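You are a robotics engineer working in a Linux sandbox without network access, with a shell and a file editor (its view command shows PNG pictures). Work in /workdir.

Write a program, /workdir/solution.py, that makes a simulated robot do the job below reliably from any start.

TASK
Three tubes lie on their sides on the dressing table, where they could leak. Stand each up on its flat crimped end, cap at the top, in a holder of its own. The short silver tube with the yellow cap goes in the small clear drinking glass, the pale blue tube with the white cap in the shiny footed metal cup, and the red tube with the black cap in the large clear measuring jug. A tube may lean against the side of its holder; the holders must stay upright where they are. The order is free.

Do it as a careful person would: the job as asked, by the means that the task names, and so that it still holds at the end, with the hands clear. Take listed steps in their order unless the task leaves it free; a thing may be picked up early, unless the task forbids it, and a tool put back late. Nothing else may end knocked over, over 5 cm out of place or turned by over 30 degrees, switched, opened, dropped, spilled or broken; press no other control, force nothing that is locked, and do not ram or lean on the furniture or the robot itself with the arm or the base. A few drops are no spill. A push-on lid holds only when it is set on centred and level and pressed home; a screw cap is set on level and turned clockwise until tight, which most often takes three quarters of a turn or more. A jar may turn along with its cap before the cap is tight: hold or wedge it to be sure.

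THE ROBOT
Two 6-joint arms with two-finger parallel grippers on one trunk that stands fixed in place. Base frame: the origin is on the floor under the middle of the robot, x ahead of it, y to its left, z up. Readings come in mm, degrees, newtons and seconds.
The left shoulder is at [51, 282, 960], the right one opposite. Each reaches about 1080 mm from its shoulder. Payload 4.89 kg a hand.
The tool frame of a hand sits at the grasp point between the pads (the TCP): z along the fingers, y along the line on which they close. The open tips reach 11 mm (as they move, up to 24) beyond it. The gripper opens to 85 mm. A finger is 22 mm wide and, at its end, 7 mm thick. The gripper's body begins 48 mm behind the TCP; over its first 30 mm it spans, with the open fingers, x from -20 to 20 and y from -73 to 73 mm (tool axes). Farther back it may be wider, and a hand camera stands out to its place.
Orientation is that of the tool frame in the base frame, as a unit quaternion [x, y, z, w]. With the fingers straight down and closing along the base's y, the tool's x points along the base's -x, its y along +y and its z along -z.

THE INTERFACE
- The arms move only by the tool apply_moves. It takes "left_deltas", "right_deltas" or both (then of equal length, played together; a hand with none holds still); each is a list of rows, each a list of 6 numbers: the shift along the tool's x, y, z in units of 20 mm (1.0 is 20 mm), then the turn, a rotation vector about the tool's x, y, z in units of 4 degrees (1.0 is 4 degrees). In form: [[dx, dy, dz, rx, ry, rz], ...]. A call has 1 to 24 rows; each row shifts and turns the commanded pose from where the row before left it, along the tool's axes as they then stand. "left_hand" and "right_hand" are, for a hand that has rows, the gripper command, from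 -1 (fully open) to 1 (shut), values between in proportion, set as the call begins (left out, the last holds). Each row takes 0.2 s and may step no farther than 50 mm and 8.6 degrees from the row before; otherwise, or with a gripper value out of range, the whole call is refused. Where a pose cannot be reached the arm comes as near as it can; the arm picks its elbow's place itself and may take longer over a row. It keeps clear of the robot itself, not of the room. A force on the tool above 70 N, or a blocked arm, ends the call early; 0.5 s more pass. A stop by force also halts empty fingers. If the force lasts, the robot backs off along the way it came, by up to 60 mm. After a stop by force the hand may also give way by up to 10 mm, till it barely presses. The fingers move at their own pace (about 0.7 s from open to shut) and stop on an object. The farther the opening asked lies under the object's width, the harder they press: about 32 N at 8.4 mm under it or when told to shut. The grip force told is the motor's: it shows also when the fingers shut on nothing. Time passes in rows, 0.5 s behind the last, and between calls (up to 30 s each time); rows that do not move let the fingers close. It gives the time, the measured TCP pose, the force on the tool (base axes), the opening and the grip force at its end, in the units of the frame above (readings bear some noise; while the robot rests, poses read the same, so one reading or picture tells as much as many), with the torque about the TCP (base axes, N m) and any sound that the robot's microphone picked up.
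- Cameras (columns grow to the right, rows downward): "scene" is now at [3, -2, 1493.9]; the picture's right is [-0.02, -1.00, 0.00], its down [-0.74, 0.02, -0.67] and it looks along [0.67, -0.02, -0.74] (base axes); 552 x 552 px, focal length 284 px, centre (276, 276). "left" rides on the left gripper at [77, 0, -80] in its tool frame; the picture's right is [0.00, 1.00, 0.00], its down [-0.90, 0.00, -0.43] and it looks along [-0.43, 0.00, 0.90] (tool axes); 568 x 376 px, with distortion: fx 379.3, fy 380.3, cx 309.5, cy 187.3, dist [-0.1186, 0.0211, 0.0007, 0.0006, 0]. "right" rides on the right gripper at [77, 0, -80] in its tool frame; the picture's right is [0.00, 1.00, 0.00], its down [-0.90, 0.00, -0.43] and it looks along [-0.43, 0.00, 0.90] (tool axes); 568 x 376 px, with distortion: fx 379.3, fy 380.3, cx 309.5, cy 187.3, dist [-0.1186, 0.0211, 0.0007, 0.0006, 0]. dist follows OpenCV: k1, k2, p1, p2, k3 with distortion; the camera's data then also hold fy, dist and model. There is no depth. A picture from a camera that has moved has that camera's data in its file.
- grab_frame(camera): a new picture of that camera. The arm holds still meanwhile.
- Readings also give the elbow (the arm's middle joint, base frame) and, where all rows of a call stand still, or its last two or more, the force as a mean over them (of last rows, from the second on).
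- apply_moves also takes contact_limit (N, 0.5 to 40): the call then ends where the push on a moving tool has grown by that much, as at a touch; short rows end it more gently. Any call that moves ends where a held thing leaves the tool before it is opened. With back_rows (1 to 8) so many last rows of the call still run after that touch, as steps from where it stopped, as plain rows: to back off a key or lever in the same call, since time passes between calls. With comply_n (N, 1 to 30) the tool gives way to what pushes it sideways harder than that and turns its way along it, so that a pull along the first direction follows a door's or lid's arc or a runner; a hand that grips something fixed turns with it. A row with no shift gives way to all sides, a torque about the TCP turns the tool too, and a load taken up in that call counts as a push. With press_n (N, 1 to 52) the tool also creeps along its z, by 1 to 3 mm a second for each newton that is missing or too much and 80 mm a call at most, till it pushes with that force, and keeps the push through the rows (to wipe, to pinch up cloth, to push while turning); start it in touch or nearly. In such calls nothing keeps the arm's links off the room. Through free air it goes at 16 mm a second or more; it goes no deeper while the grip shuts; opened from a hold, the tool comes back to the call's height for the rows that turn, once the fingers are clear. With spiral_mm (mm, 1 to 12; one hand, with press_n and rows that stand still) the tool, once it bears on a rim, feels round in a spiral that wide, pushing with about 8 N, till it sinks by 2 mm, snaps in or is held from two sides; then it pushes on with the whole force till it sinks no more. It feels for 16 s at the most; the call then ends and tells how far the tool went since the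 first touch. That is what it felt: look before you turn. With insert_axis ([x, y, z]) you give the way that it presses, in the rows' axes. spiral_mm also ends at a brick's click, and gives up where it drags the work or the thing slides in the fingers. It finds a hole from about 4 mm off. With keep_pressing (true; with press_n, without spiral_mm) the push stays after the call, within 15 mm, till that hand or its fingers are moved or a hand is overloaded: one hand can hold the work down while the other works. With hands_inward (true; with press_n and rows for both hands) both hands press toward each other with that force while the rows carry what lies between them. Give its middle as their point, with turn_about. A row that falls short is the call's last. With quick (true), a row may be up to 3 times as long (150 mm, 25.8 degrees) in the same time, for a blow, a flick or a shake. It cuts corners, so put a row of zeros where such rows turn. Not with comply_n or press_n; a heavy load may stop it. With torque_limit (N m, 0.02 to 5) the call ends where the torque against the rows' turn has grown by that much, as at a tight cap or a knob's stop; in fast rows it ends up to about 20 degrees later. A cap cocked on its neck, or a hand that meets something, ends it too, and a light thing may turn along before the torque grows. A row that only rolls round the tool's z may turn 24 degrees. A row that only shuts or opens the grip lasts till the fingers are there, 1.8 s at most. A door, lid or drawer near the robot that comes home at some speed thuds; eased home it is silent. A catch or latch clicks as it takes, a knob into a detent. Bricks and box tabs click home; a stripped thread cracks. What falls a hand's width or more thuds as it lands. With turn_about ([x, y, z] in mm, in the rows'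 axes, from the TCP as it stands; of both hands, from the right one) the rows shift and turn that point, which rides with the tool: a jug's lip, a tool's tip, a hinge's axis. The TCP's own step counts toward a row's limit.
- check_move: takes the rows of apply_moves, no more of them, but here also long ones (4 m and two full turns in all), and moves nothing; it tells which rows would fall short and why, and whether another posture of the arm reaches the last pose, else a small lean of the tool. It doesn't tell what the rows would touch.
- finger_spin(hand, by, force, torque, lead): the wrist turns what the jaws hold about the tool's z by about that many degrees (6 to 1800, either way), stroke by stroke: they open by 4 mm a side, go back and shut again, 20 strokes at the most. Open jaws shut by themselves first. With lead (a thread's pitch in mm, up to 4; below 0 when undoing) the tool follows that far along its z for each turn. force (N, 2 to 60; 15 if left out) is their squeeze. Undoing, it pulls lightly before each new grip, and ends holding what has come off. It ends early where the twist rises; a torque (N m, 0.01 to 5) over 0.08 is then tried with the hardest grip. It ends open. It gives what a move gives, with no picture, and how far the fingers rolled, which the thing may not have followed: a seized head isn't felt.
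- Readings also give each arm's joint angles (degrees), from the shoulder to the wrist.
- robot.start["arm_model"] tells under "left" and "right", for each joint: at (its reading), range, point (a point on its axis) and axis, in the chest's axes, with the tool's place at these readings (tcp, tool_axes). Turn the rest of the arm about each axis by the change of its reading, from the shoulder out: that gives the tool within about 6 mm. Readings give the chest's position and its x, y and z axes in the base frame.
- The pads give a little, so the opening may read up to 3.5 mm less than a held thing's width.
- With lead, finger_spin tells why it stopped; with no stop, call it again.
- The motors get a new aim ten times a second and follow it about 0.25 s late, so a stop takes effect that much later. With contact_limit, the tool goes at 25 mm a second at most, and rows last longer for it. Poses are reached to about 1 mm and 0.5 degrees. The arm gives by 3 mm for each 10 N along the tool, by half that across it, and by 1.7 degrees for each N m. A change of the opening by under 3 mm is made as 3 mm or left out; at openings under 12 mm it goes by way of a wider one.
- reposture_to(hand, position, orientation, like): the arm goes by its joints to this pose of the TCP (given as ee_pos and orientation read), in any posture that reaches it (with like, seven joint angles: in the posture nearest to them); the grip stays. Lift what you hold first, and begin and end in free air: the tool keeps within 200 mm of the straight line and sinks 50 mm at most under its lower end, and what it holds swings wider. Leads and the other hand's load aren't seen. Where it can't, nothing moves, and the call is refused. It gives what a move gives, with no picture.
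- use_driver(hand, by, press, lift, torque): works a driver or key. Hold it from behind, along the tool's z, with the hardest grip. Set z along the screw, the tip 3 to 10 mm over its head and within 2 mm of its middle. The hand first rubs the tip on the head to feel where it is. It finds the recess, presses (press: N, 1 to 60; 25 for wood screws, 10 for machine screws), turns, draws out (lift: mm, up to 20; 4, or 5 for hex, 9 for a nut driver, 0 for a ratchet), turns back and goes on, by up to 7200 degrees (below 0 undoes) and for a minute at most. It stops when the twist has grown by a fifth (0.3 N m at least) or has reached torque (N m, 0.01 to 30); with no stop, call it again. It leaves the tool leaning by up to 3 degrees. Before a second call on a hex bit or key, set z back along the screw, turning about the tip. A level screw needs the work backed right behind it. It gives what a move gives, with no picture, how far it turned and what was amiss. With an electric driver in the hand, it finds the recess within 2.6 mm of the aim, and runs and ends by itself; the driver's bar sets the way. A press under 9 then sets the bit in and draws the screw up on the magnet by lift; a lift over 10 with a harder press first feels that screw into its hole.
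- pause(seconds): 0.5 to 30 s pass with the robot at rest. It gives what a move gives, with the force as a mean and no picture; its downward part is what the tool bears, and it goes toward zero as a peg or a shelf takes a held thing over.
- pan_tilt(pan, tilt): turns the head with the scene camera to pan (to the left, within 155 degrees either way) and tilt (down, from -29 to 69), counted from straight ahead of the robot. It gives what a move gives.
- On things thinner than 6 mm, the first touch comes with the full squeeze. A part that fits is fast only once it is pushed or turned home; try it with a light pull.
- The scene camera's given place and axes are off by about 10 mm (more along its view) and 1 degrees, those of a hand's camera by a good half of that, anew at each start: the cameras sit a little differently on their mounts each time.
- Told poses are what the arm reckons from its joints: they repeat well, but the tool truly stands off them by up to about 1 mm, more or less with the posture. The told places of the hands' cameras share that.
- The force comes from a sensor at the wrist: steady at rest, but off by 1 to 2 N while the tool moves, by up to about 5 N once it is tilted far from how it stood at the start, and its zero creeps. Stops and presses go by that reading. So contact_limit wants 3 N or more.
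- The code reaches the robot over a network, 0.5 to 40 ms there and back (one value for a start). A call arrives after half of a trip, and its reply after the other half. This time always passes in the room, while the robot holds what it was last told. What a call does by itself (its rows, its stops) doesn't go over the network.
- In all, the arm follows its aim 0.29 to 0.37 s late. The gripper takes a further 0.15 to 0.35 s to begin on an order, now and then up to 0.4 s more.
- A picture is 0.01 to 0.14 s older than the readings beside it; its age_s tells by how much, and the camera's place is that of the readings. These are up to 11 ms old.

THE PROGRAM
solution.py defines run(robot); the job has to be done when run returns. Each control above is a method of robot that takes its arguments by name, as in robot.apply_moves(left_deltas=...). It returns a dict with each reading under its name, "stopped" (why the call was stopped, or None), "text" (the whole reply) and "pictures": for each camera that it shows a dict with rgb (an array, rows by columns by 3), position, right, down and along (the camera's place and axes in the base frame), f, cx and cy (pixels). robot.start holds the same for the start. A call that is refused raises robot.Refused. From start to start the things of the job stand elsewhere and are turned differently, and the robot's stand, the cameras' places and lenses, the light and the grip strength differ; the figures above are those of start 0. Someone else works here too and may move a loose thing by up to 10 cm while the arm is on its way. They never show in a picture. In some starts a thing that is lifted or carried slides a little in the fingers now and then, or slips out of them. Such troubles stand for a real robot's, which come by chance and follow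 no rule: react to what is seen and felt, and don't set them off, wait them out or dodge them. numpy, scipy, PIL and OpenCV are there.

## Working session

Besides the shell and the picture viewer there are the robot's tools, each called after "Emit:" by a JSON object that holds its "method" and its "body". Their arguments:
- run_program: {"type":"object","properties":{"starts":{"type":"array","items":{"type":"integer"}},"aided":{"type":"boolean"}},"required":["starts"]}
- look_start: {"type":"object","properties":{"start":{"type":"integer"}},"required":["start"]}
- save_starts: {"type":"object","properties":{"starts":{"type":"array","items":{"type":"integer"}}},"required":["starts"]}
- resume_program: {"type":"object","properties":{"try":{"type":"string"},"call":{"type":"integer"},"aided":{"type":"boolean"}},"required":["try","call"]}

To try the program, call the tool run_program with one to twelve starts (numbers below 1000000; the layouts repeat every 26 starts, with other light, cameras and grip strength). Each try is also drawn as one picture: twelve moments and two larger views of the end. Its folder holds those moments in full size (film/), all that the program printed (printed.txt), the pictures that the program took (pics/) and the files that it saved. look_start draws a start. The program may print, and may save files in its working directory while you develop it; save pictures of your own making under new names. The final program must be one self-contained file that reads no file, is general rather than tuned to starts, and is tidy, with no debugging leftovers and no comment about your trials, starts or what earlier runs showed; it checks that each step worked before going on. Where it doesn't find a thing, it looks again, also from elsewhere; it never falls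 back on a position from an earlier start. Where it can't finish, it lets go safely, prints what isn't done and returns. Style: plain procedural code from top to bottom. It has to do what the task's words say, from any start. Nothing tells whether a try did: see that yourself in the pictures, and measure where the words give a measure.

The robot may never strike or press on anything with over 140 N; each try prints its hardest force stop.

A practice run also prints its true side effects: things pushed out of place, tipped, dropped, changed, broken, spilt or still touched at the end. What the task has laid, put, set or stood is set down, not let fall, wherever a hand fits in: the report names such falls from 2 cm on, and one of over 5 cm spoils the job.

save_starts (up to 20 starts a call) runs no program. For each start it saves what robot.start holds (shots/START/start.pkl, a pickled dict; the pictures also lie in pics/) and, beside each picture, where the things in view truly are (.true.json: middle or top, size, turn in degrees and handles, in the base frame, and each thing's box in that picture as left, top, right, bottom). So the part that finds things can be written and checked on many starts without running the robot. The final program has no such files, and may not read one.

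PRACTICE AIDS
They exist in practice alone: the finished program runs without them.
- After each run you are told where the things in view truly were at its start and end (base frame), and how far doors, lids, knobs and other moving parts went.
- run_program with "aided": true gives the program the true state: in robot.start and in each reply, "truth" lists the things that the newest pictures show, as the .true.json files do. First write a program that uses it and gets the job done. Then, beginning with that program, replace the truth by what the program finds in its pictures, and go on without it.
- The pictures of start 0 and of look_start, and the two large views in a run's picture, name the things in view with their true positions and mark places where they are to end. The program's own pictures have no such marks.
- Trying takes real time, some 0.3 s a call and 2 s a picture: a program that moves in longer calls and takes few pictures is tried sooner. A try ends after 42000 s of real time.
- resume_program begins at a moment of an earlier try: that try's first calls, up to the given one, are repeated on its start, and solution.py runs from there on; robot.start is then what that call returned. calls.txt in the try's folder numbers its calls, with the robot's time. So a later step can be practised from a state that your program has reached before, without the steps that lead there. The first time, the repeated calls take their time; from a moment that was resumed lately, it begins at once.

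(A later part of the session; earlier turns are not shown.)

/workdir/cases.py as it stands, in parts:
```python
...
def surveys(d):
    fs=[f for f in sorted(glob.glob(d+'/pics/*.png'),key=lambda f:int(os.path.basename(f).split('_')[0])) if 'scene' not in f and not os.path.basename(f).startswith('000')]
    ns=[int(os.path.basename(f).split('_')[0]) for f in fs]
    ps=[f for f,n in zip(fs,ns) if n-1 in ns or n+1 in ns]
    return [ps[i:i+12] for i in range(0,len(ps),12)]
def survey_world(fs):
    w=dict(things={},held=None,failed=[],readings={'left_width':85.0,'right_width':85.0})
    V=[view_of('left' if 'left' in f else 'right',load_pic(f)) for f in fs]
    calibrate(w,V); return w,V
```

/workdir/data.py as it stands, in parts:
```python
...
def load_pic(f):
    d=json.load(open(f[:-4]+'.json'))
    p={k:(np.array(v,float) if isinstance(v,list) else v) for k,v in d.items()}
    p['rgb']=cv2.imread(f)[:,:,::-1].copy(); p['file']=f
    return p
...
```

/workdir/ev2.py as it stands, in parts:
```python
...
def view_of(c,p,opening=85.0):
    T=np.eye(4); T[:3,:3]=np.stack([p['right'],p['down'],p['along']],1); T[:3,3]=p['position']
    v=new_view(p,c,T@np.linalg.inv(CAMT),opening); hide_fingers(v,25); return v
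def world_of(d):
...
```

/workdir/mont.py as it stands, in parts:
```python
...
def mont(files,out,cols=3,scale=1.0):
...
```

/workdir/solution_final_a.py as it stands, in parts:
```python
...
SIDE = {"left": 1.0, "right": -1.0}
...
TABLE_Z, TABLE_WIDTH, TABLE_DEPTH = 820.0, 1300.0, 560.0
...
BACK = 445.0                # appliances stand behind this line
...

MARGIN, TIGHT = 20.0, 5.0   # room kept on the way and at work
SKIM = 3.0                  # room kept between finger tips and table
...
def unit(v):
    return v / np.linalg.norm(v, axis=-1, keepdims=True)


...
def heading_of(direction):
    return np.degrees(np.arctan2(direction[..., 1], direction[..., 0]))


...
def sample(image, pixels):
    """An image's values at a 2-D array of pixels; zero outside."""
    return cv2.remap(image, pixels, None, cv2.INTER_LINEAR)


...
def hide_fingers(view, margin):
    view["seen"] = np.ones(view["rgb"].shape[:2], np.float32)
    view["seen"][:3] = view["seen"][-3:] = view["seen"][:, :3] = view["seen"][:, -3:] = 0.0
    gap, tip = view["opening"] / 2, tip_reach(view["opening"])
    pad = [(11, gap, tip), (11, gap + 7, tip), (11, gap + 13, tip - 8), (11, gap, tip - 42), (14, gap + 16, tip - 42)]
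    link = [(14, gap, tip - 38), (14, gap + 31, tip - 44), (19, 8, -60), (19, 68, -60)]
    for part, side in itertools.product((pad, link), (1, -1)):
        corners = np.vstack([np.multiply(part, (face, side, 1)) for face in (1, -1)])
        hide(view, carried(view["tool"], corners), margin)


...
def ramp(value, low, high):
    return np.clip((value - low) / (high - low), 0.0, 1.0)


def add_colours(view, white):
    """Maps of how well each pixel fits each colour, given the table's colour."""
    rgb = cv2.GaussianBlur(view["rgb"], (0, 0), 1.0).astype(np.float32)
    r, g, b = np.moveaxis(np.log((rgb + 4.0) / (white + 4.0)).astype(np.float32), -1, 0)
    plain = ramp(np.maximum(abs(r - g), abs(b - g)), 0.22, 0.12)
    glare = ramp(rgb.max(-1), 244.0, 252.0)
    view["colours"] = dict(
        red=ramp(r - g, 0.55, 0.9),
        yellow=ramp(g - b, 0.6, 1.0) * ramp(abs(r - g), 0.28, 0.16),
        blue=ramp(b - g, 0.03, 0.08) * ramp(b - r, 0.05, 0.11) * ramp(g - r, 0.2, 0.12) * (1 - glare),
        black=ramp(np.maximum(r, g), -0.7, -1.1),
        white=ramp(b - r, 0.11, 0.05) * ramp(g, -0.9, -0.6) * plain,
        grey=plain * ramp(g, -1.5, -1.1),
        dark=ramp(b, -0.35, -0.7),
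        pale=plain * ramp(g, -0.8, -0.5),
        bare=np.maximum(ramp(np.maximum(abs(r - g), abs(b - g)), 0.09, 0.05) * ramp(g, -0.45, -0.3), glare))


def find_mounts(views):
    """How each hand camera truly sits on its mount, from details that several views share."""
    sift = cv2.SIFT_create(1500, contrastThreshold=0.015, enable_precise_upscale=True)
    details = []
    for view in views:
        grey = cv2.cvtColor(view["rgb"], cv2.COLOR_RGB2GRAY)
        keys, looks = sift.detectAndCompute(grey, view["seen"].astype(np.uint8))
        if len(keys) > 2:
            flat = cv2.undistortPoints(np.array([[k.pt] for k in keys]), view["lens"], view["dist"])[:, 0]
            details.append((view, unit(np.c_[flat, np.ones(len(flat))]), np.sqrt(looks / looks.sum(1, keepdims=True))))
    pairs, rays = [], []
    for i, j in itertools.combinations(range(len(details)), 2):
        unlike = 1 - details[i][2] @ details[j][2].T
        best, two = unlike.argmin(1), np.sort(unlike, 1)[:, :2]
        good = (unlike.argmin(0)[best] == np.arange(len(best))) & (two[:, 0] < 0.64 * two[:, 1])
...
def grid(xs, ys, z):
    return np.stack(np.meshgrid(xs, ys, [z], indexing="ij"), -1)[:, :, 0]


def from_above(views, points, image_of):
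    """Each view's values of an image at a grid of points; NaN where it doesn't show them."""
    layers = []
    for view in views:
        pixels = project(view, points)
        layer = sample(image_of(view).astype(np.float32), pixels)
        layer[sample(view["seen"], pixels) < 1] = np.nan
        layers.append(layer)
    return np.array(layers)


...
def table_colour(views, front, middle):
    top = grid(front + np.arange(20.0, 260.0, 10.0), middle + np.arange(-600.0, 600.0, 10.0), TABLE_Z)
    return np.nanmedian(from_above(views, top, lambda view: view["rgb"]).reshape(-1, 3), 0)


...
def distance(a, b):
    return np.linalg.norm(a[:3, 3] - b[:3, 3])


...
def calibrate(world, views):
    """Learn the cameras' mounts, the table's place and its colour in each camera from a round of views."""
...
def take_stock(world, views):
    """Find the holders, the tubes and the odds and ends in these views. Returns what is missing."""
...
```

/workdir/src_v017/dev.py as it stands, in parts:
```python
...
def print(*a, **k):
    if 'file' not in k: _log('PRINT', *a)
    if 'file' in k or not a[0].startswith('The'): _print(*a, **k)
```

Emit:
{"method": "run_program", "body": {"starts": [637147,168612,935897,109584,964248,104160,353532]}}

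```text
start 637147: the program ran to its end; ended at 544 s after 267 calls; force stops 0; side effects: none; picture: runs/021_start637147/film.png
truly, at the start (base frame, mm): foot cream tube middle [927.0, 114.0, 830.0], turned 105.0 degrees; rinse cup top [880.0, -236.0, 826.0], turned 97.0 degrees; hand cream tube middle [930.0, 291.0, 829.0], turned 70.0 degrees; tumbler top [802.0, 95.0, 834.0], turned -58.0 degrees; hair gloss tube middle [857.0, -12.0, 829.0], turned 142.0 degrees; jug top [821.0, -535.0, 824.0], turned -52.0 degrees; toothbrush tumbler middle [802.0, 95.0, 871.0], turned -58.0 degrees; foot cream cap middle [874.0, 100.0, 837.0], turned 105.0 degrees; hand cream cap middle [989.0, 270.0, 836.0], turned 70.0 degrees; hair gloss cap middle [901.0, 47.0, 835.0], turned 142.0 degrees; rinsing glass middle [880.0, -236.0, 868.0], turned 97.0 degrees; measuring jug middle [830.0, -547.0, 892.0], turned -52.0 degrees
truly, at the end (base frame, mm): foot cream tube middle [884.0, -248.0, 883.0], turned -168.0 degrees; rinse cup top [880.0, -236.0, 826.0], turned 97.0 degrees; hand cream tube middle [800.0, 83.0, 898.0], turned 0.0 degrees; tumbler top [802.0, 95.0, 834.0], turned -58.0 degrees; hair gloss tube middle [846.0, -539.0, 898.0], turned 76.0 degrees; jug top [821.0, -535.0, 824.0], turned -52.0 degrees; light switch middle [461.0, -812.0, 1174.0], turned to 6.0 degrees (shut -6.0, open 6.0)
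truly, parts that move: towel warmer switch turns from -10 (shut) to 10 (open) degrees: -10 at the start, -10 to -10 on the way, -10 at the end; towel warmer door turns from 0 (shut) to 80 (open) degrees: -0 at the start, -0 to -0 on the way, -0 at the end; top left table drawer slides from 0 (shut) to 380 (open) mm: 0 at the start, 0 to 0 on the way, 0 at the end; cleaner start button slides from 0 (shut) to 3 (open) mm: -0 at the start, -0 to -0 on the way, -0 at the end; top right table drawer slides from 0 (shut) to 380 (open) mm: 0 at the start, 0 to 0 on the way, 0 at the end; ultrasonic cleaner lid turns from 0 (shut) to 100 (open) degrees: -0 at the start, -0 to -0 on the way, -0 at the end; light switch turns from -6 (shut) to 6 (open) degrees: 6 at the start, 6 to 6 on the way, 6 at the end
The silver tube stands in the glass.
The blue tube stands in the metal cup.
The red tube stands in the jug.

start 168612: the program ran to its end; ended at 669 s after 331 calls; force stops 0; side effects: none; picture: runs/021_start168612/film.png
truly, at the start (base frame, mm): foot cream tube middle [685.0, 154.0, 830.0], turned 64.0 degrees; rinse cup top [778.0, -172.0, 826.0], turned -105.0 degrees; hand cream tube middle [900.0, 312.0, 829.0], turned 156.0 degrees; tumbler top [763.0, 319.0, 834.0], turned 172.0 degrees; hair gloss tube middle [794.0, -240.0, 829.0], turned -59.0 degrees; jug top [750.0, -542.0, 824.0], turned -178.0 degrees; foot cream cap middle [636.0, 177.0, 837.0], turned 64.0 degrees; toothbrush tumbler middle [763.0, 319.0, 871.0], turned 172.0 degrees; rinsing glass middle [778.0, -172.0, 868.0], turned -105.0 degrees; hair gloss cap middle [857.0, -203.0, 835.0], turned -59.0 degrees
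truly, at the end (base frame, mm): foot cream tube middle [789.0, -172.0, 882.0], turned -81.0 degrees; rinse cup top [778.0, -172.0, 826.0], turned -105.0 degrees; hand cream tube middle [765.0, 331.0, 898.0], turned 172.0 degrees; tumbler top [763.0, 319.0, 834.0], turned 172.0 degrees; hair gloss tube middle [778.0, -534.0, 898.0], turned -72.0 degrees; jug top [750.0, -542.0, 824.0], turned -178.0 degrees; hand cream cap middle [767.0, 341.0, 961.0], turned 172.0 degrees
truly, parts that move: towel warmer door turns from 0 (shut) to 80 (open) degrees: -0 at the start, -0 to -0 on the way, -0 at the end; towel warmer switch turns from -10 (shut) to 10 (open) degrees: -10 at the start, -10 to -10 on the way, -10 at the end; cleaner start button slides from 0 (shut) to 3 (open) mm: -0 at the start, -0 to -0 on the way, -0 at the end; top left table drawer slides from 0 (shut) to 380 (open) mm: 0 at the start, 0 to 0 on the way, 0 at the end; top right table drawer slides from 0 (shut) to 380 (open) mm: 0 at the start, 0 to 0 on the way, 0 at the end
Looking again: the silver tube slipped out of the fingers.
Looking again: the silver tube slipped out of the fingers.
Looking again: the blue tube slipped out of the fingers.
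The silver tube stands in the glass.
The blue tube stands in the metal cup.
The red tube stands in the jug.

start 935897: the program ran to its end; ended at 385 s after 193 calls; force stops 0; side effects: none; picture: runs/021_start935897/film.png
truly, at the start (base frame, mm): foot cream tube middle [777.0, 206.0, 830.0], turned 22.0 degrees; rinse cup top [828.0, -145.0, 826.0], turned -4.0 degrees; hand cream tube middle [707.0, 361.0, 829.0], turned 44.0 degrees; hair gloss tube middle [704.0, 91.0, 829.0], turned -169.0 degrees; jug top [714.0, -356.0, 824.0], turned 41.0 degrees; toothbrush tumbler middle [653.0, 205.0, 871.0], turned 82.0 degrees; hand cream cap middle [664.0, 406.0, 836.0], turned 44.0 degrees; measuring jug middle [725.0, -346.0, 892.0], turned 41.0 degrees; hair gloss cap middle [689.0, 164.0, 835.0], turned -169.0 degrees; foot cream cap middle [755.0, 256.0, 837.0], turned 22.0 degrees; rinsing glass middle [828.0, -145.0, 868.0], turned -4.0 degrees
truly, at the end (base frame, mm): foot cream tube middle [837.0, -152.0, 882.0], turned -132.0 degrees; rinse cup top [828.0, -145.0, 826.0], turned -4.0 degrees; hand cream tube middle [664.0, 211.0, 898.0], turned -59.0 degrees; tumbler top [654.0, 206.0, 834.0], turned 82.0 degrees; hair gloss tube middle [725.0, -380.0, 898.0], turned 33.0 degrees; jug top [714.0, -356.0, 824.0], turned 41.0 degrees; hair gloss cap middle [733.0, -395.0, 970.0], turned 33.0 degrees; hand cream cap middle [674.0, 218.0, 960.0], turned -59.0 degrees; measuring jug middle [725.0, -346.0, 892.0], turned 41.0 degrees
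truly, parts that move: towel warmer door turns from 0 (shut) to 80 (open) degrees: -0 at the start, -0 to -0 on the way, -0 at the end; top left table drawer slides from 0 (shut) to 380 (open) mm: 0 at the start, 0 to 0 on the way, 0 at the end; middle left table drawer slides from 0 (shut) to 380 (open) mm: -0 at the start, -0 to -0 on the way, -0 at the end; towel warmer switch turns from -10 (shut) to 10 (open) degrees: -10 at the start, -10 to -10 on the way, -10 at the end; cleaner start button slides from 0 (shut) to 3 (open) mm: -0 at the start, -0 to -0 on the way, -0 at the end; top right table drawer slides from 0 (shut) to 380 (open) mm: 0 at the start, 0 to 0 on the way, 0 at the end
The silver tube stands in the glass.
The blue tube stands in the metal cup.
The red tube stands in the jug.

start 109584: the program ran to its end; ended at 758 s after 375 calls; force stops 0; side effects: none; picture: runs/021_start109584/film.png
truly, at the start (base frame, mm): foot cream tube middle [811.0, 113.0, 830.0], turned 95.0 degrees; rinse cup top [816.0, -58.0, 826.0], turned 55.0 degrees; hand cream tube middle [914.0, 277.0, 829.0], turned -95.0 degrees; tumbler top [796.0, 389.0, 834.0], turned 67.0 degrees; hair gloss tube middle [765.0, -280.0, 829.0], turned -177.0 degrees; jug top [788.0, -418.0, 824.0], turned 73.0 degrees; hair gloss cap middle [769.0, -353.0, 835.0], turned -177.0 degrees; measuring jug middle [793.0, -404.0, 892.0], turned 73.0 degrees; foot cream cap middle [756.0, 107.0, 837.0], turned 95.0 degrees; toothbrush tumbler middle [796.0, 389.0, 871.0], turned 67.0 degrees; rinsing glass middle [816.0, -58.0, 868.0], turned 55.0 degrees
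truly, at the end (base frame, mm): foot cream tube middle [815.0, -46.0, 882.0], turned 8.0 degrees; rinse cup top [818.0, -57.0, 826.0], turned 57.0 degrees; hand cream tube middle [806.0, 383.0, 898.0], turned -116.0 degrees; tumbler top [796.0, 389.0, 834.0], turned 67.0 degrees; hair gloss tube middle [811.0, -411.0, 898.0], turned 119.0 degrees; jug top [789.0, -420.0, 824.0], turned 72.0 degrees
truly, parts that move: top left table drawer slides from 0 (shut) to 380 (open) mm: 0 at the start, 0 to 0 on the way, 0 at the end; cleaner start button slides from 0 (shut) to 3 (open) mm: -0 at the start, -0 to -0 on the way, -0 at the end; towel warmer switch turns from -10 (shut) to 10 (open) degrees: -10 at the start, -10 to -10 on the way, -10 at the end; towel warmer door turns from 0 (shut) to 80 (open) degrees: -0 at the start, -0 to -0 on the way, -0 at the end; top right table drawer slides from 0 (shut) to 380 (open) mm: 0 at the start, 0 to 0 on the way, 0 at the end
Looking again: the blue tube slipped out of the fingers.
Looking again: the red tube slipped out of the fingers.
Looking again: the red tube slipped out of the fingers.
The silver tube stands in the glass.
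The blue tube stands in the metal cup.
The red tube stands in the jug.

start 964248: the program ran to its end; ended at 596 s after 299 calls; force stops 0; side effects: none; picture: runs/021_start964248/film.png
truly, at the start (base frame, mm): foot cream tube middle [938.0, 251.0, 830.0], turned -45.0 degrees; rinse cup top [954.0, -102.0, 826.0], turned -21.0 degrees; hand cream tube middle [771.0, 372.0, 829.0], turned -51.0 degrees; tumbler top [947.0, 529.0, 834.0], turned 39.0 degrees; hair gloss tube middle [793.0, -130.0, 829.0], turned 113.0 degrees; measuring jug middle [830.0, -403.0, 892.0], turned 75.0 degrees; hair gloss cap middle [861.0, -101.0, 834.0], turned 113.0 degrees
truly, at the end (base frame, mm): foot cream tube middle [965.0, -101.0, 882.0], turned -80.0 degrees; rinse cup top [954.0, -102.0, 826.0], turned -21.0 degrees; hand cream tube middle [957.0, 539.0, 899.0], turned -48.0 degrees; tumbler top [947.0, 529.0, 834.0], turned 39.0 degrees; hair gloss tube middle [844.0, -406.0, 897.0], turned 130.0 degrees; jug top [826.0, -417.0, 824.0], turned 76.0 degrees; night light middle [632.0, 779.0, 1218.0], turned -90.0 degrees
truly, parts that move: top left table drawer slides from 0 (shut) to 380 (open) mm: 0 at the start, 0 to 0 on the way, 0 at the end; towel warmer door turns from 0 (shut) to 80 (open) degrees: -0 at the start, -0 to -0 on the way, -0 at the end; towel warmer switch turns from -10 (shut) to 10 (open) degrees: -10 at the start, -10 to -10 on the way, -10 at the end; middle left table drawer slides from 0 (shut) to 380 (open) mm: -0 at the start, -0 to -0 on the way, -0 at the end; cleaner start button slides from 0 (shut) to 3 (open) mm: -0 at the start, -0 to -0 on the way, -0 at the end; top right table drawer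 slides from 0 (shut) to 380 (open) mm: 0 at the start, 0 to 0 on the way, 0 at the end; ultrasonic cleaner lid turns from 0 (shut) to 100 (open) degrees: -0 at the start, -0 to -0 on the way, -0 at the end
Looking again: the red tube slipped out of the fingers.
Looking again: the silver tube slipped out of the fingers.
The silver tube stands in the glass.
The blue tube stands in the metal cup.
The red tube stands in the jug.

start 104160: the program ran to its end; ended at 620 s after 294 calls; force stops 0; side effects: none; picture: runs/021_start104160/film.png
truly, at the start (base frame, mm): foot cream tube middle [864.0, 235.0, 830.0], turned -25.0 degrees; rinse cup top [793.0, 21.0, 826.0], turned -19.0 degrees; hand cream tube middle [820.0, 320.0, 829.0], turned 108.0 degrees; tumbler top [983.0, 306.0, 834.0], turned 30.0 degrees; hair gloss tube middle [864.0, -90.0, 829.0], turned 33.0 degrees; jug top [795.0, -440.0, 824.0], turned 97.0 degrees; foot cream cap middle [839.0, 186.0, 837.0], turned -25.0 degrees; hand cream cap middle [880.0, 340.0, 836.0], turned 108.0 degrees; rinsing glass middle [793.0, 21.0, 868.0], turned -19.0 degrees
truly, at the end (base frame, mm): foot cream tube middle [798.0, 10.0, 882.0], turned 35.0 degrees; rinse cup top [793.0, 21.0, 826.0], turned -19.0 degrees; hand cream tube middle [994.0, 299.0, 899.0], turned 54.0 degrees; tumbler top [983.0, 306.0, 834.0], turned 30.0 degrees; hair gloss tube middle [821.0, -437.0, 898.0], turned -77.0 degrees; jug top [795.0, -440.0, 824.0], turned 97.0 degrees; light switch middle [461.0, -712.0, 1174.0], turned to 6.0 degrees (shut -6.0, open 6.0)
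truly, parts that move: light switch turns from -6 (shut) to 6 (open) degrees: 6 at the start, 6 to 6 on the way, 6 at the end; cleaner start button slides from 0 (shut) to 3 (open) mm: -0 at the start, -0 to -0 on the way, -0 at the end; towel warmer switch turns from -10 (shut) to 10 (open) degrees: -10 at the start, -10 to -10 on the way, -10 at the end; top left table drawer slides from 0 (shut) to 380 (open) mm: 0 at the start, 0 to 0 on the way, 0 at the end; towel warmer door turns from 0 (shut) to 80 (open) degrees: -0 at the start, -0 to -0 on the way, -0 at the end; top right table drawer slides from 0 (shut) to 380 (open) mm: 0 at the start, 0 to 0 on the way, 0 at the end
Looking again: the silver tube slipped out of the fingers.
Looking again: the blue tube slipped out of the fingers.
The silver tube stands in the glass.
The blue tube stands in the metal cup.
The red tube stands in the jug.

start 353532: the program ran to its end; ended at 635 s after 304 calls; force stops 0; side effects: none; picture: runs/021_start353532/film.png
truly, at the start (base frame, mm): foot cream tube middle [923.0, 213.0, 830.0], turned -169.0 degrees; rinse cup top [853.0, 23.0, 826.0], turned -48.0 degrees; hand cream tube middle [846.0, 281.0, 829.0], turned -39.0 degrees; tumbler top [964.0, 287.0, 834.0], turned -173.0 degrees; hair gloss tube middle [863.0, -207.0, 829.0], turned -177.0 degrees; jug top [789.0, -359.0, 824.0], turned 30.0 degrees; measuring jug middle [802.0, -352.0, 892.0], turned 30.0 degrees; rinsing glass middle [853.0, 23.0, 868.0], turned -48.0 degrees; hand cream cap middle [885.0, 330.0, 836.0], turned -39.0 degrees; hair gloss cap middle [868.0, -281.0, 835.0], turned -177.0 degrees; night light middle [582.0, 729.0, 1218.0], turned -90.0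 degrees; foot cream cap middle [912.0, 267.0, 837.0], turned -169.0 degrees
truly, at the end (base frame, mm): foot cream tube middle [852.0, 12.0, 882.0], turned 0.0 degrees; rinse cup top [853.0, 23.0, 826.0], turned -48.0 degrees; hand cream tube middle [974.0, 283.0, 898.0], turned -118.0 degrees; tumbler top [964.0, 287.0, 834.0], turned -173.0 degrees; hair gloss tube middle [811.0, -368.0, 898.0], turned -109.0 degrees; jug top [789.0, -359.0, 824.0], turned 30.0 degrees; night light middle [582.0, 729.0, 1218.0], turned -90.0 degrees
truly, parts that move: towel warmer door turns from 0 (shut) to 80 (open) degrees: -0 at the start, -0 to -0 on the way, -0 at the end; cleaner start button slides from 0 (shut) to 3 (open) mm: -0 at the start, -0 to -0 on the way, -0 at the end; top right table drawer slides from 0 (shut) to 380 (open) mm: 0 at the start, 0 to 0 on the way, 0 at the end; towel warmer switch turns from -10 (shut) to 10 (open) degrees: -10 at the start, -10 to -10 on the way, -10 at the end; top left table drawer slides from 0 (shut) to 380 (open) mm: 0 at the start, 0 to 0 on the way, 0 at the end; middle left table drawer slides from 0 (shut) to 380 (open) mm: -0 at the start, -0 to -0 on the way, -0 at the end; ultrasonic cleaner lid turns from 0 (shut) to 100 (open) degrees: -0 at the start, -0 to -0 on the way, -0 at the end
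Looking again: the silver tube slipped out of the fingers.
The silver tube stands in the glass.
The blue tube stands in the metal cup.
The red tube stands in the jug.
```

```bash
cd /workdir && cmp solution.py solution_final_a.py && ls runs/020_start975895 && ls runs/020_start975895/pics | wc -l && ls runs/020_start975895/pics | head -8 && cat cases.py && sed -n 1,40p data.py && cat mont.py
```

```text
calls.txt
film
film.png
pics
printed.txt
solution.py
866
000_left.json
000_left.png
000_right.json
000_right.png
000_scene.json
000_scene.png
002_left.json
002_left.png
from ev2 import *
import re
def cases(d):
    """(log line, kind, name, view, things at the last stock) for each close look of a dev run"""
    w=pickle.load(open(d+'/world.pkl','rb'))
    fs=[f for f in sorted(glob.glob(d+'/pics/*.png'),key=lambda f:int(os.path.basename(f).split('_')[0])) if 'scene' not in f and not os.path.basename(f).startswith('000')]
    ns=[int(os.path.basename(f).split('_')[0]) for f in fs]
    single=[f for f,n in zip(fs,ns) if n-1 not in ns and n+1 not in ns]
    out=[];things={};k=0;prev=''
    for l in open(d+'/log.txt'):
        if re.match(r' *[0-9.]+     ',l):
            for m in re.finditer(r'(\w+) \[([^\]]*)\] h(-?\d+) t(\d+)',l): things[m[1]]=(np.array(eval(m[2])),float(m[3]),float(m[4]))
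        m=re.search(r'(confirm|hold) o\d+ (silver tube|blue tube|red tube|glass|metal cup|jug)',l)
        if m and k<len(single):
            p=load_pic(single[k]);k+=1;c='left' if 'left' in p['file'] else 'right'
            v=view_of(c,p,30.0); v['pose']=v['told']@w['mounts'][c]; add_colours(v,w['white'][c]); hide_fingers(v,6); v['file']=p['file']
            out.append(dict(line=l.strip(),kind='floor' if 'lower' in prev and m[1]=='confirm' else m[1],name=m[2],view=v,things=dict(things)))
        prev=l
    return out
def surveys(d):
    fs=[f for f in sorted(glob.glob(d+'/pics/*.png'),key=lambda f:int(os.path.basename(f).split('_')[0])) if 'scene' not in f and not os.path.basename(f).startswith('000')]
    ns=[int(os.path.basename(f).split('_')[0]) for f in fs]
    ps=[f for f,n in zip(fs,ns) if n-1 in ns or n+1 in ns]
    return [ps[i:i+12] for i in range(0,len(ps),12)]
def survey_world(fs):
    w=dict(things={},held=None,failed=[],readings={'left_width':85.0,'right_width':85.0})
    V=[view_of('left' if 'left' in f else 'right',load_pic(f)) for f in fs]
    calibrate(w,V); return w,V
import json,glob,pickle,os,numpy as np,cv2
from tab import truth
def load_pic(f):
    d=json.load(open(f[:-4]+'.json'))
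    p={k:(np.array(v,float) if isinstance(v,list) else v) for k,v in d.items()}
    p['rgb']=cv2.imread(f)[:,:,::-1].copy(); p['file']=f
    return p
def load_run(d,cams=('left','right'),first=1):
    out=[]
    for f in sorted(glob.glob(d+'/pics/*.png')):
        n,c=os.path.basename(f)[:-4].split('_')[:2]
        if c in cams and int(n)>=first: out.append((c,load_pic(f)))
    return out
def full_truth(i):
    t={}
    for j in range(i%26,40,26): t.update(truth(j))
    return t
import cv2,numpy as np,sys,glob
def mont(files,out,cols=3,scale=1.0):
    ims=[]
    for f in files:
        im=cv2.imread(f) if isinstance(f,str) else f
        if scale!=1: im=cv2.resize(im,None,fx=scale,fy=scale,interpolation=cv2.INTER_AREA if scale<1 else cv2.INTER_CUBIC)
        if isinstance(f,str): cv2.putText(im,f.split('/')[-1][:-4],(3,14),0,0.5,(0,255,255),1)
        ims.append(im)
    h=max(i.shape[0] for i in ims); w=max(i.shape[1] for i in ims)
    ims=[cv2.copyMakeBorder(i,0,h-i.shape[0],0,w-i.shape[1],0) for i in ims]
    while len(ims)%cols: ims.append(np.zeros_like(ims[0]))
    cv2.imwrite(out,np.vstack([np.hstack(ims[j:j+cols]) for j in range(0,len(ims),cols)]))
if __name__=='__main__':
    mont(sys.argv[4:],sys.argv[1],int(sys.argv[2]),float(sys.argv[3]))
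```

```bash
cd /workdir && cat > e1.py <<'EOF'
from cases import *
d=sys.argv[1]; S=surveys(d); print(len(S))
log=[]
for n in ('find_lying','find_standing'):
    def mk(n,old):
        def f(name,*a):
            m=old(name,*a)
            if name=='blue tube': log.append('%s e%.2f c%.2f %s h%.0f'%(n[5],m['edges'],m['colours'],m['pose'][:3,3].round(),heading_of(m['pose'][:3,2])))
            return m
        return f
    globals()[n]=mk(n,globals()[n])
import ev2
ev2.find_lying,ev2.find_standing=find_lying,find_standing
for k in map(int,sys.argv[2:]):
    w,V=survey_world(S[k]); del log[:]; miss=take_stock(w,V)
    print(k,os.path.basename(S[k][0]),{h:w['white'][h] for h in SIDE},miss,log,flush=True)
EOF
(python3 e1.py runs/020_start975895 0 1 2 3 4 5 > v/a.txt & python3 e1.py runs/020_start975895 6 7 8 9 10 11 > v/b.txt; wait; cat v/a.txt v/b.txt | sed 's/array//g; s/, dtype=float32//g')
```

```text
20
0 002_left.png {'left': ([254.5    , 254.49219, 254.49219]), 'right': ([246.27734, 228.35156, 211.3457 ])} ['blue tube'] ['l e0.32 c0.40 [818.  83. 836.] h-8', 's e0.19 c0.00 [738. 407. 955.] h-83']
1 082_left.png {'left': ([254.53125, 254.51562, 254.5    ]), 'right': ([248.27539, 230.04785, 213.     ])} ['blue tube'] ['l e0.32 c0.47 [818.  84. 837.] h-7', 's e0.21 c0.00 [740. 417. 949.] h-99']
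2 148_left.png {'left': ([254.4961 , 254.48535, 254.46875]), 'right': ([252.1211 , 234.16113, 216.85938])} ['blue tube'] ['l e0.28 c0.43 [817.  82. 835.] h-9', 's e0.21 c0.00 [741. 422. 942.] h-142']
3 219_left.png {'left': ([254.53613, 254.54297, 254.53125]), 'right': ([253.0664 , 236.08008, 218.65527])} ['blue tube'] ['l e0.33 c0.49 [817.  80. 835.] h-9', 's e0.21 c0.00 [740. 405. 955.] h-106']
4 280_left.png {'left': ([254.53516, 254.55127, 254.53125]), 'right': ([251.38086, 233.14062, 216.02637])} ['blue tube'] ['l e0.32 c0.54 [777. 146. 835.] h61', 's e0.21 c0.00 [741. 408. 955.] h-95']
5 320_left.png {'left': ([254.5    , 254.5    , 254.49902]), 'right': ([243.19678, 225.68848, 209.14453])} ['jug', 'blue tube', 'red tube'] ['l e0.31 c0.52 [775. 144. 835.] h63', 's e0.17 c0.00 [743. 412. 949.] h-98']
20
6 365_left.png {'left': ([254.5    , 254.50684, 254.50586]), 'right': ([252.80518, 235.78125, 218.53125])} ['jug', 'red tube'] ['l e0.33 c0.48 [779. 143. 835.] h61', 's e0.21 c0.00 [742. 406. 958.] h-108']
7 410_left.png {'left': ([254.54346, 254.55469, 254.51562]), 'right': ([248.24121, 230.3125 , 213.625  ])} ['jug', 'blue tube', 'red tube'] ['l e0.30 c0.55 [776. 146. 835.] h62', 's e0.25 c0.00 [743. 423. 940.] h-145']
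8 448_left.png {'left': ([254.53125, 254.53125, 254.53125]), 'right': ([247.3086 , 229.43066, 212.61328])} ['jug', 'blue tube', 'red tube'] ['l e0.31 c0.51 [776. 145. 835.] h64', 's e0.22 c0.00 [741. 407. 956.] h-101']
9 496_left.png {'left': ([254.52051, 254.53125, 254.50781]), 'right': ([247.97266, 229.99219, 213.125  ])} ['jug', 'blue tube', 'red tube'] ['l e0.32 c0.44 [779. 143. 835.] h62', 's e0.21 c0.00 [741. 455. 956.] h79']
10 534_left.png {'left': ([254.51758, 254.53125, 254.51758]), 'right': ([249.32812, 231.5625 , 214.51855])} ['jug', 'blue tube', 'red tube'] ['l e0.30 c0.46 [775. 146. 835.] h62', 's e0.22 c0.00 [740. 406. 955.] h-104']
11 579_left.png {'left': ([254.51758, 254.53467, 254.51562]), 'right': ([245.34375, 227.60938, 211.12842])} ['jug', 'blue tube', 'red tube'] ['l e0.31 c0.53 [776. 146. 835.] h63', 's e0.18 c0.00 [740. 410. 953.] h-107']
```

```bash
cd /workdir && python3 - <<'EOF'
from cases import *
from mont import mont
S=surveys('runs/020_start975895')
mont([S[5][i] for i in (2,6,8,10,9,11)],'v/m.png',3,0.8)
EOF
```

```text
(no output)
```

View /workdir/v/m.png

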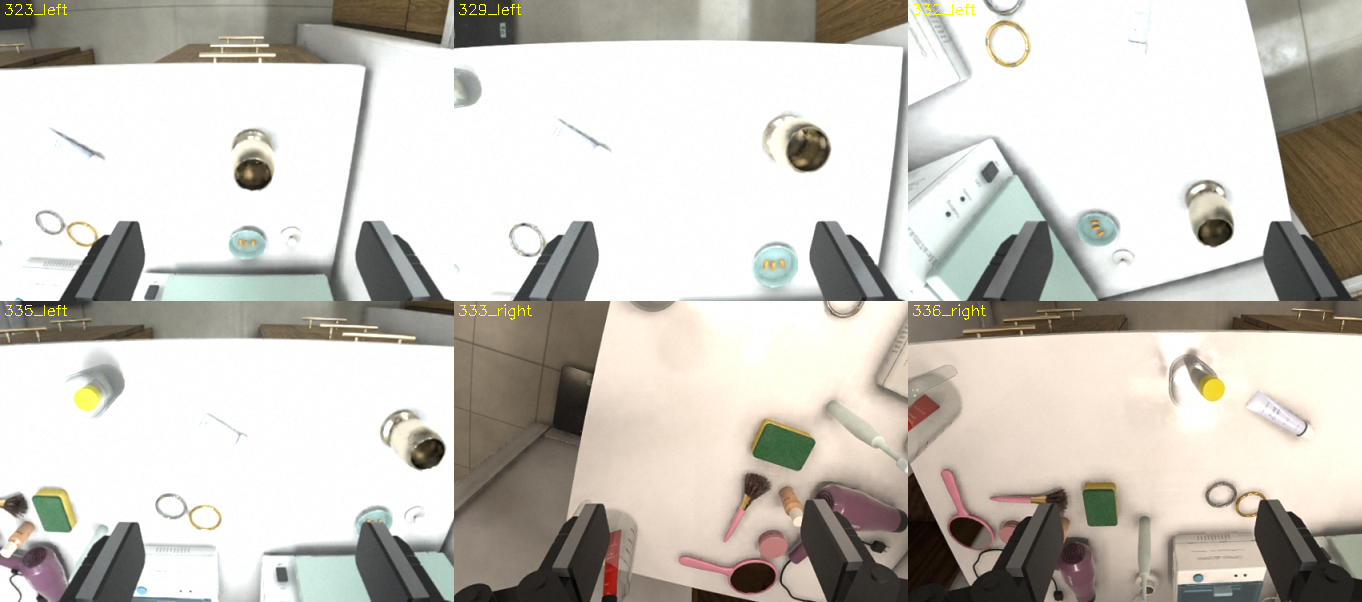

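```bash
cd /workdir && python3 - <<'EOF'
from cases import *
from mont import mont
d='runs/020_start975895'
fs=[f for f in sorted(glob.glob(d+'/pics/*.png'),key=lambda f:int(os.path.basename(f).split('_')[0])) if 'scene' not in f and not os.path.basename(f).startswith('000')]
ns=[int(os.path.basename(f).split('_')[0]) for f in fs]
single=[f for f,n in zip(fs,ns) if n-1 not in ns and n+1 not in ns]
print(' '.join(os.path.basename(f)[:-4].replace('left','l').replace('right','r') for f in single[:110]))
out=[]
for r in sorted(glob.glob('runs/01[2-9]_*')+glob.glob('runs/02*')):
    for c,n in (('left','011'),('right','012')):
        g=glob.glob(r+'/pics/%s_%s.png'%(n,c))
        if g:
            im=cv2.imread(g[0])[90:250,100:470].reshape(-1,3); out.append((float((im.min(1)>=250).mean().round(2)),int(np.median(im.mean(1))),r[5:],c[0]))
out.sort(); print(len(out),out[-10:]); print(sorted(out,key=lambda o:o[1])[:5])
EOF
```

```text
025_l 027_l 030_l 032_l 036_r 039_r 041_r 044_r 051_r 054_r 062_r 065_r 067_r 072_r 104_l 106_l 108_l 110_l 114_r 116_r 118_r 121_r 126_r 128_r 135_r 169_l 171_l 174_l 176_l 179_r 181_r 183_r 186_r 191_r 193_r 200_r 203_r 205_r 211_r 239_l 241_l 243_l 245_l 249_r 251_r 253_r 255_r 261_l 263_l 269_l 301_l 303_l 305_l 307_l 310_r 312_r 314_r 316_r 340_l 342_l 344_l 346_l 349_r 351_r 353_r 355_r 360_l 385_l 387_l 389_l 391_l 394_r 396_r 398_r 400_r 405_l 430_l 432_l 434_l 436_l 439_r 441_r 443_r 445_r 468_l 470_l 472_l 474_l 477_r 480_r 482_r 484_r 488_l 490_l 515_l 517_l 519_l 521_l 524_r 526_r 529_r 531_r 553_l 556_l 558_l 560_l 563_r 565_r 567_r 569_r
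0 []
[]
```

Emit:
{"method": "save_starts", "body": {"starts": [975895,2001,2002,2003,2004,2005,2006,2007,2008,2009,2010,2011,2012,2013,2014,2015,2016,2017,2018,2019]}}

```text
shots/975895: start.pkl, pics/000_scene.true.json, pics/000_right.true.json, pics/000_left.true.json
shots/2001: start.pkl, pics/000_scene.true.json, pics/000_right.true.json, pics/000_left.true.json
shots/2002: start.pkl, pics/000_scene.true.json, pics/000_right.true.json, pics/000_left.true.json
shots/2003: start.pkl, pics/000_scene.true.json, pics/000_right.true.json, pics/000_left.true.json
shots/2004: start.pkl, pics/000_scene.true.json, pics/000_right.true.json, pics/000_left.true.json
shots/2005: start.pkl, pics/000_scene.true.json, pics/000_right.true.json, pics/000_left.true.json
shots/2006: start.pkl, pics/000_scene.true.json, pics/000_right.true.json, pics/000_left.true.json
shots/2007: start.pkl, pics/000_scene.true.json, pics/000_right.true.json, pics/000_left.true.json
shots/2008: start.pkl, pics/000_scene.true.json, pics/000_right.true.json, pics/000_left.true.json
shots/2009: start.pkl, pics/000_scene.true.json, pics/000_right.true.json, pics/000_left.true.json
shots/2010: start.pkl, pics/000_scene.true.json, pics/000_right.true.json, pics/000_left.true.json
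shots/2011: start.pkl, pics/000_scene.true.json, pics/000_right.true.json, pics/000_left.true.json
shots/2012: start.pkl, pics/000_scene.true.json, pics/000_right.true.json, pics/000_left.true.json
shots/2013: start.pkl, pics/000_scene.true.json, pics/000_right.true.json, pics/000_left.true.json
shots/2014: start.pkl, pics/000_scene.true.json, pics/000_right.true.json, pics/000_left.true.json
shots/2015: start.pkl, pics/000_scene.true.json, pics/000_right.true.json, pics/000_left.true.json
shots/2016: start.pkl, pics/000_scene.true.json, pics/000_right.true.json, pics/000_left.true.json
shots/2017: start.pkl, pics/000_scene.true.json, pics/000_right.true.json, pics/000_left.true.json
shots/2018: start.pkl, pics/000_scene.true.json, pics/000_right.true.json, pics/000_left.true.json
shots/2019: start.pkl, pics/000_scene.true.json, pics/000_right.true.json, pics/000_left.true.json
```

```bash
cd /workdir && python3 - <<'EOF'
from cases import *
from mont import mont
d='runs/020_start975895/pics/'
mont([d+n+'_left.png' for n in ('261','263','269','360','488','490')],'v/m.png',3,0.7)
out=[]
for r in sorted(glob.glob('runs/01[2-9]_*')+glob.glob('runs/02*')):
    S=surveys(r)
    if not S or len(S[0])<12: continue
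    for c,f in (('l',S[0][6]),('r',S[0][7])):
        im=cv2.imread(f)[90:250,100:470].reshape(-1,3); out.append((float((im.min(1)>=250).mean().round(2)),int(np.median(im.mean(1))),r[5:].replace('start',''),c))
out.sort(); print(len(out),out[-10:]); print(sorted(out,key=lambda o:o[1])[:5]); print(np.percentile([o[1] for o in out],[5,25,50,75,90,95]))
EOF
```

```text
144 [(0.09, 215, '021_353532', 'l'), (0.09, 219, '021_637147', 'l'), (0.09, 224, '013_8', 'l'), (0.1, 205, '014_24', 'r'), (0.1, 224, '019_81959', 'l'), (0.12, 221, '021_964248', 'l'), (0.12, 222, '018_143', 'r'), (0.13, 223, '017_106', 'l'), (0.45, 247, '021_109584', 'l'), (0.89, 254, '020_975895', 'l')]
[(0.0, 109, '014_16', 'r'), (0.0, 133, '013_14', 'r'), (0.0, 144, '017_111', 'r'), (0.0, 146, '014_22', 'r'), (0.0, 148, '017_108', 'r')]
[154.   169.75 182.   196.5  211.   222.85]
```

View /workdir/v/m.png

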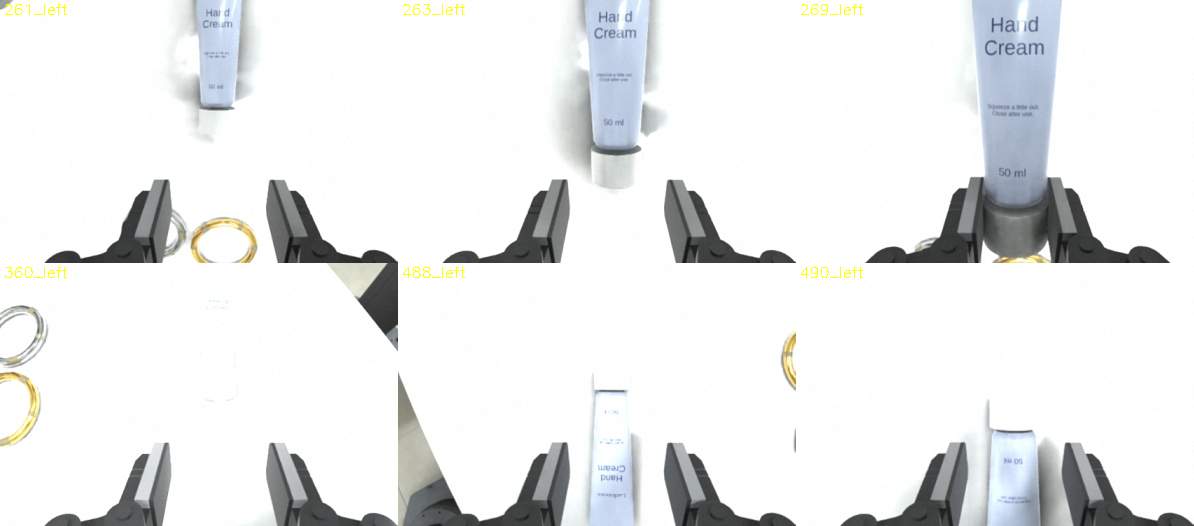

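```bash
cd /workdir && cp -r src src_v019 && cat > e2.py <<'EOF'
# first surveys with the table level pushed to a given value; compares with the truth
from cases import *
import ev2
RUNS={int(r.split('start')[1])%26:r for r in sorted(glob.glob('runs/019_*')+glob.glob('runs/02[01]_*'))}
def boosted(f,gain):
    p=load_pic(f); p['rgb']=np.clip(p['rgb']*gain,0,255).astype(np.uint8); return p
def gains(S,levels):
    g={}
    for c,f,L in zip(SIDE,(S[6],S[7]),levels):
        m=np.median(cv2.imread(f)[90:250,100:470].mean(-1)); g[c]=1.0 if not L or m>250 else L/m
    return g
def world_at(S,levels):
    g=gains(S,levels); w=dict(things={},held=None,failed=[],readings={'left_width':85.0,'right_width':85.0})
    V=[view_of(c,boosted(f,g[c])) for f in S for c in ['left' if 'left' in f else 'right']]
    calibrate(w,V); return w,V
M={}
for n in ('find_holder','find_lying'):
    def mk(old):
        def f(name,*a): M[name]=old(name,*a); return M[name]
        return f
    setattr(ev2,n,mk(getattr(ev2,n)))
if __name__=='__main__':
    levels=eval(sys.argv[1])
    for i in eval(sys.argv[2]):
        ref=world_of(sorted(glob.glob('runs/01[234]_start%d'%i))[-1])
        w,V=world_at(surveys(RUNS[i])[0],levels); miss=take_stock(w,V); o=[]
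        for n,m in M.items():
            e=distance(m['pose'],ref['things'][n])
            if n in miss or e>7 or m['edges']<0.42: o.append('%s%s %.2f/%.2f d%.0f'%('MISS ' if n in miss else 'WRONG ' if e>12 else '',n[:3],m['edges'],m['colours'],e))
        if abs(w['front']-ref['front'])>6 or abs(w['middle']-ref['middle'])>10: o.append('TABLE %.0f %.0f'%(w['front']-ref['front'],w['middle']-ref['middle']))
        if o: print(i,' | '.join(o),flush=True)
EOF
cat > e2.sh <<'EOF'
#!/bin/bash
export OMP_NUM_THREADS=1 OPENBLAS_NUM_THREADS=1
(python3 e2.py "$1" "range(0,26,2)" > v/a.txt 2>&1 & python3 e2.py "$1" "range(1,26,2)" > v/b.txt 2>&1; wait); echo "== $1"; cat v/a.txt v/b.txt | sort -n
EOF
chmod +x e2.sh; python3 - <<'EOF'
from cases import *
# the left camera's gain in the washed-out start, from the floor seen in the same layout of another start
a=surveys('runs/020_start975895')[0]; b=surveys('runs/013_start11')[0]
for i in (2,6,10):
    A,B=(cv2.GaussianBlur(cv2.imread(x[i]).mean(-1),(0,0),4) for x in (a,b)); m=(A>90)&(A<200); g=np.median(A[m]/B[m]); print(i,g.round(2),(g*np.median(B[90:250,100:470])).round())
EOF
time ./e2.sh "(290,0)"
```

```text
2 1.48 298.0
6 1.55 283.0
10 1.67 320.0
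== (290,0)
0 MISS blu 0.25/0.41 d123
1 MISS blu 0.32/0.20 d4
3 MISS blu 0.43/0.06 d2
4 MISS blu 0.64/0.00 d464
5 MISS blu 0.50/0.33 d2
9 MISS blu 0.42/0.12 d2
10 MISS blu 0.49/0.40 d2
11 MISS blu 0.32/0.40 d2
12 MISS blu 0.71/0.00 d516
14 MISS blu 0.29/0.38 d3
15 MISS blu 0.31/0.39 d2
16 MISS blu 0.40/0.33 d4
17 MISS blu 0.65/0.00 d243
18 MISS blu 0.69/0.00 d453
19 MISS blu 0.38/0.30 d2
20 MISS blu 0.39/0.35 d6
21 MISS blu 0.40/0.39 d3
22 MISS blu 0.55/0.37 d1
23 MISS blu 0.41/0.37 d4
24 MISS blu 0.49/0.33 d1
25 MISS blu 0.53/0.04 d540
real	2m29.702s
user	4m54.906s
sys	0m1.240s
```

```bash
cd /workdir && cat > e3.py <<'EOF'
from e2 import *
def tc(views,front,middle,depth,lo):
    top=grid(front+np.arange(20.0,depth,5.0),middle+np.arange(-640.0,640.0,5.0),TABLE_Z)
    rgb=from_above(views,top,lambda v:v['rgb']).reshape(-1,3); rgb=rgb[np.isfinite(rgb[:,0])]
    ok=rgb[(rgb.max(1)<245)&(rgb.min(1)>lo*np.median(rgb.min(1)))]
    return np.median(ok/ok.min(1,keepdims=True),0),np.median(np.log(ok/ok[:,1:2]),0)
R={}
for i in range(0,26,2):
    ref=world_of(sorted(glob.glob('runs/01[234]_start%d'%i))[-1]); S=surveys(RUNS[i])[0]
    for L in (0,260,300,330):
        g=gains(S,(L,L))
        for c in SIDE:
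            V=[view_of(c,boosted(f,g[c])) for f in S if c in f]
            if L==0: w=table_colour(V,ref['front'],ref['middle']); R[i,c]=np.log(w/w[1])
            for k in ((260,0.6),(440,0.6),(440,0.75)): R.setdefault((L,)+k,[]).append(tc(V,ref['front'],ref['middle'],*k)[1]-R[i,c])
print('cast sd',np.std([v for k,v in R.items() if len(k)==2],0).round(3))
for k,v in R.items():
    if len(k)==3: print(k,np.mean(v,0)[[0,2]].round(3),np.abs(v).max(0)[[0,2]].round(3))
EOF
timeout 560 python3 e3.py
```

```text
cast sd [0.031 0.    0.032]
(0, 260, 0.6) [-0.001 -0.001] [0.003 0.004]
(0, 440, 0.6) [-0.    -0.001] [0.002 0.005]
(0, 440, 0.75) [-0.    -0.001] [0.002 0.005]
(260, 260, 0.6) [-0.005 -0.008] [0.015 0.024]
(260, 440, 0.6) [-0.001 -0.007] [0.008 0.019]
(260, 440, 0.75) [-0.002 -0.006] [0.008 0.016]
(300, 260, 0.6) [-0.003 -0.016] [0.032 0.062]
(300, 440, 0.6) [-0.    -0.012] [0.011 0.025]
(300, 440, 0.75) [-0.003 -0.01 ] [0.015 0.02 ]
(330, 260, 0.6) [-0.001 -0.022] [0.039 0.078]
(330, 440, 0.6) [ 0.001 -0.015] [0.01  0.028]
(330, 440, 0.75) [-0.001 -0.012] [0.012 0.022]
```

```bash
cd /workdir && python3 - <<'EOF'
def sub(f,a,b):
    s=open(f).read(); assert s.count(a)==1,(f,a,s.count(a)); open(f,'w').write(s.replace(a,b))
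P1,P2,P3,P4=('src/p%d.py'%k for k in (1,2,3,4))
sub(P1,'''MARGIN, TIGHT =''','''BURNT, BLANK = 248, 0.2     # the pixel value from which a picture is burnt out, and how much such a part counts

MARGIN, TIGHT =''')
sub(P2,'''    view["seen"] = np.ones(view["rgb"].shape[:2], np.float32)
''','''    """Start a view's map of how much each pixel counts: little where it is burnt out, nothing on the fingers."""
    burnt = cv2.erode(cv2.blur(view["rgb"], (3, 3)).min(-1), np.ones((3, 3))) > BURNT
    view["seen"] = np.where(burnt, BLANK, 1.0).astype(np.float32)
''')
sub(P2,'''    """Maps of how well each pixel fits each colour, given the table's colour."""
    rgb = cv2.GaussianBlur(view["rgb"], (0, 0), 1.0).astype(np.float32)
    r, g, b = np.moveaxis(np.log((rgb + 4.0) / (white + 4.0)).astype(np.float32), -1, 0)
    plain = ramp(np.maximum(abs(r - g), abs(b - g)), 0.22, 0.12)
    glare = ramp(rgb.max(-1), 244.0, 252.0)
''','''    """Maps of how well each pixel fits each colour, given the table's. A burnt-out channel adds no tint."""
    rgb = cv2.GaussianBlur(view["rgb"], (0, 0), 1.0).astype(np.float32)
    light = np.log((rgb + 4.0) / (white + 4.0)).astype(np.float32)
    r, g, b = np.moveaxis(np.where(rgb > BURNT, light.max(-1, keepdims=True), light), -1, 0)
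    plain = ramp(np.maximum(abs(r - g), abs(b - g)), 0.22, 0.12)
''')
sub(P2,' * ramp(g - r, 0.2, 0.12) * (1 - glare),',' * ramp(g - r, 0.2, 0.12),')
sub(P2,'''        bare=np.maximum(ramp(np.maximum(abs(r - g), abs(b - g)), 0.09, 0.05) * ramp(g, -0.45, -0.3), glare))''',
'''        bare=np.maximum(ramp(np.maximum(abs(r - g), abs(b - g)), 0.09, 0.05) * ramp(g, -0.45, -0.3),
                        ramp(rgb.max(-1), BURNT - 4, BURNT + 4)))''')
sub(P2,'''view["seen"].astype(np.uint8))''','''(view["seen"] > 0).astype(np.uint8))''')
sub(P2,'''layer[sample(view["seen"], pixels) < 1] = np.nan''','''layer[sample((view["seen"] > 0).astype(np.float32), pixels) < 1] = np.nan''')
sub(P2,'''    top = grid(front + np.arange(20.0, 260.0, 10.0), middle + np.arange(-600.0, 600.0, 10.0), TABLE_Z)
    return np.nanmedian(from_above(views, top, lambda view: view["rgb"]).reshape(-1, 3), 0)
''','''    """The brightness of the table's front part, with the tint of the parts that aren't burnt out."""
    xs, ys = np.arange(20.0, BACK, 5.0), np.arange(10 - TABLE_WIDTH / 2, TABLE_WIDTH / 2 - 10, 5.0)
    rgb = from_above(views, grid(front + xs, middle + ys, TABLE_Z), lambda view: view["rgb"])
    level = np.nanmedian(rgb[:, xs < 260].min(-1))
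    tint = np.median(unit(rgb[(rgb.max(-1) < BURNT - 3) & (rgb.min(-1) > 0.7 * level)]), 0)
    return level * tint / tint.min()
''')
EOF
./e2.sh "(290,0)"; ./e2.sh "(0,0)"
```

```text
== (290,0)
4 WRONG blu 0.36/0.49 d127
9 WRONG blu 0.50/0.75 d136
12 WRONG blu 0.43/0.63 d137
== (0,0)
```

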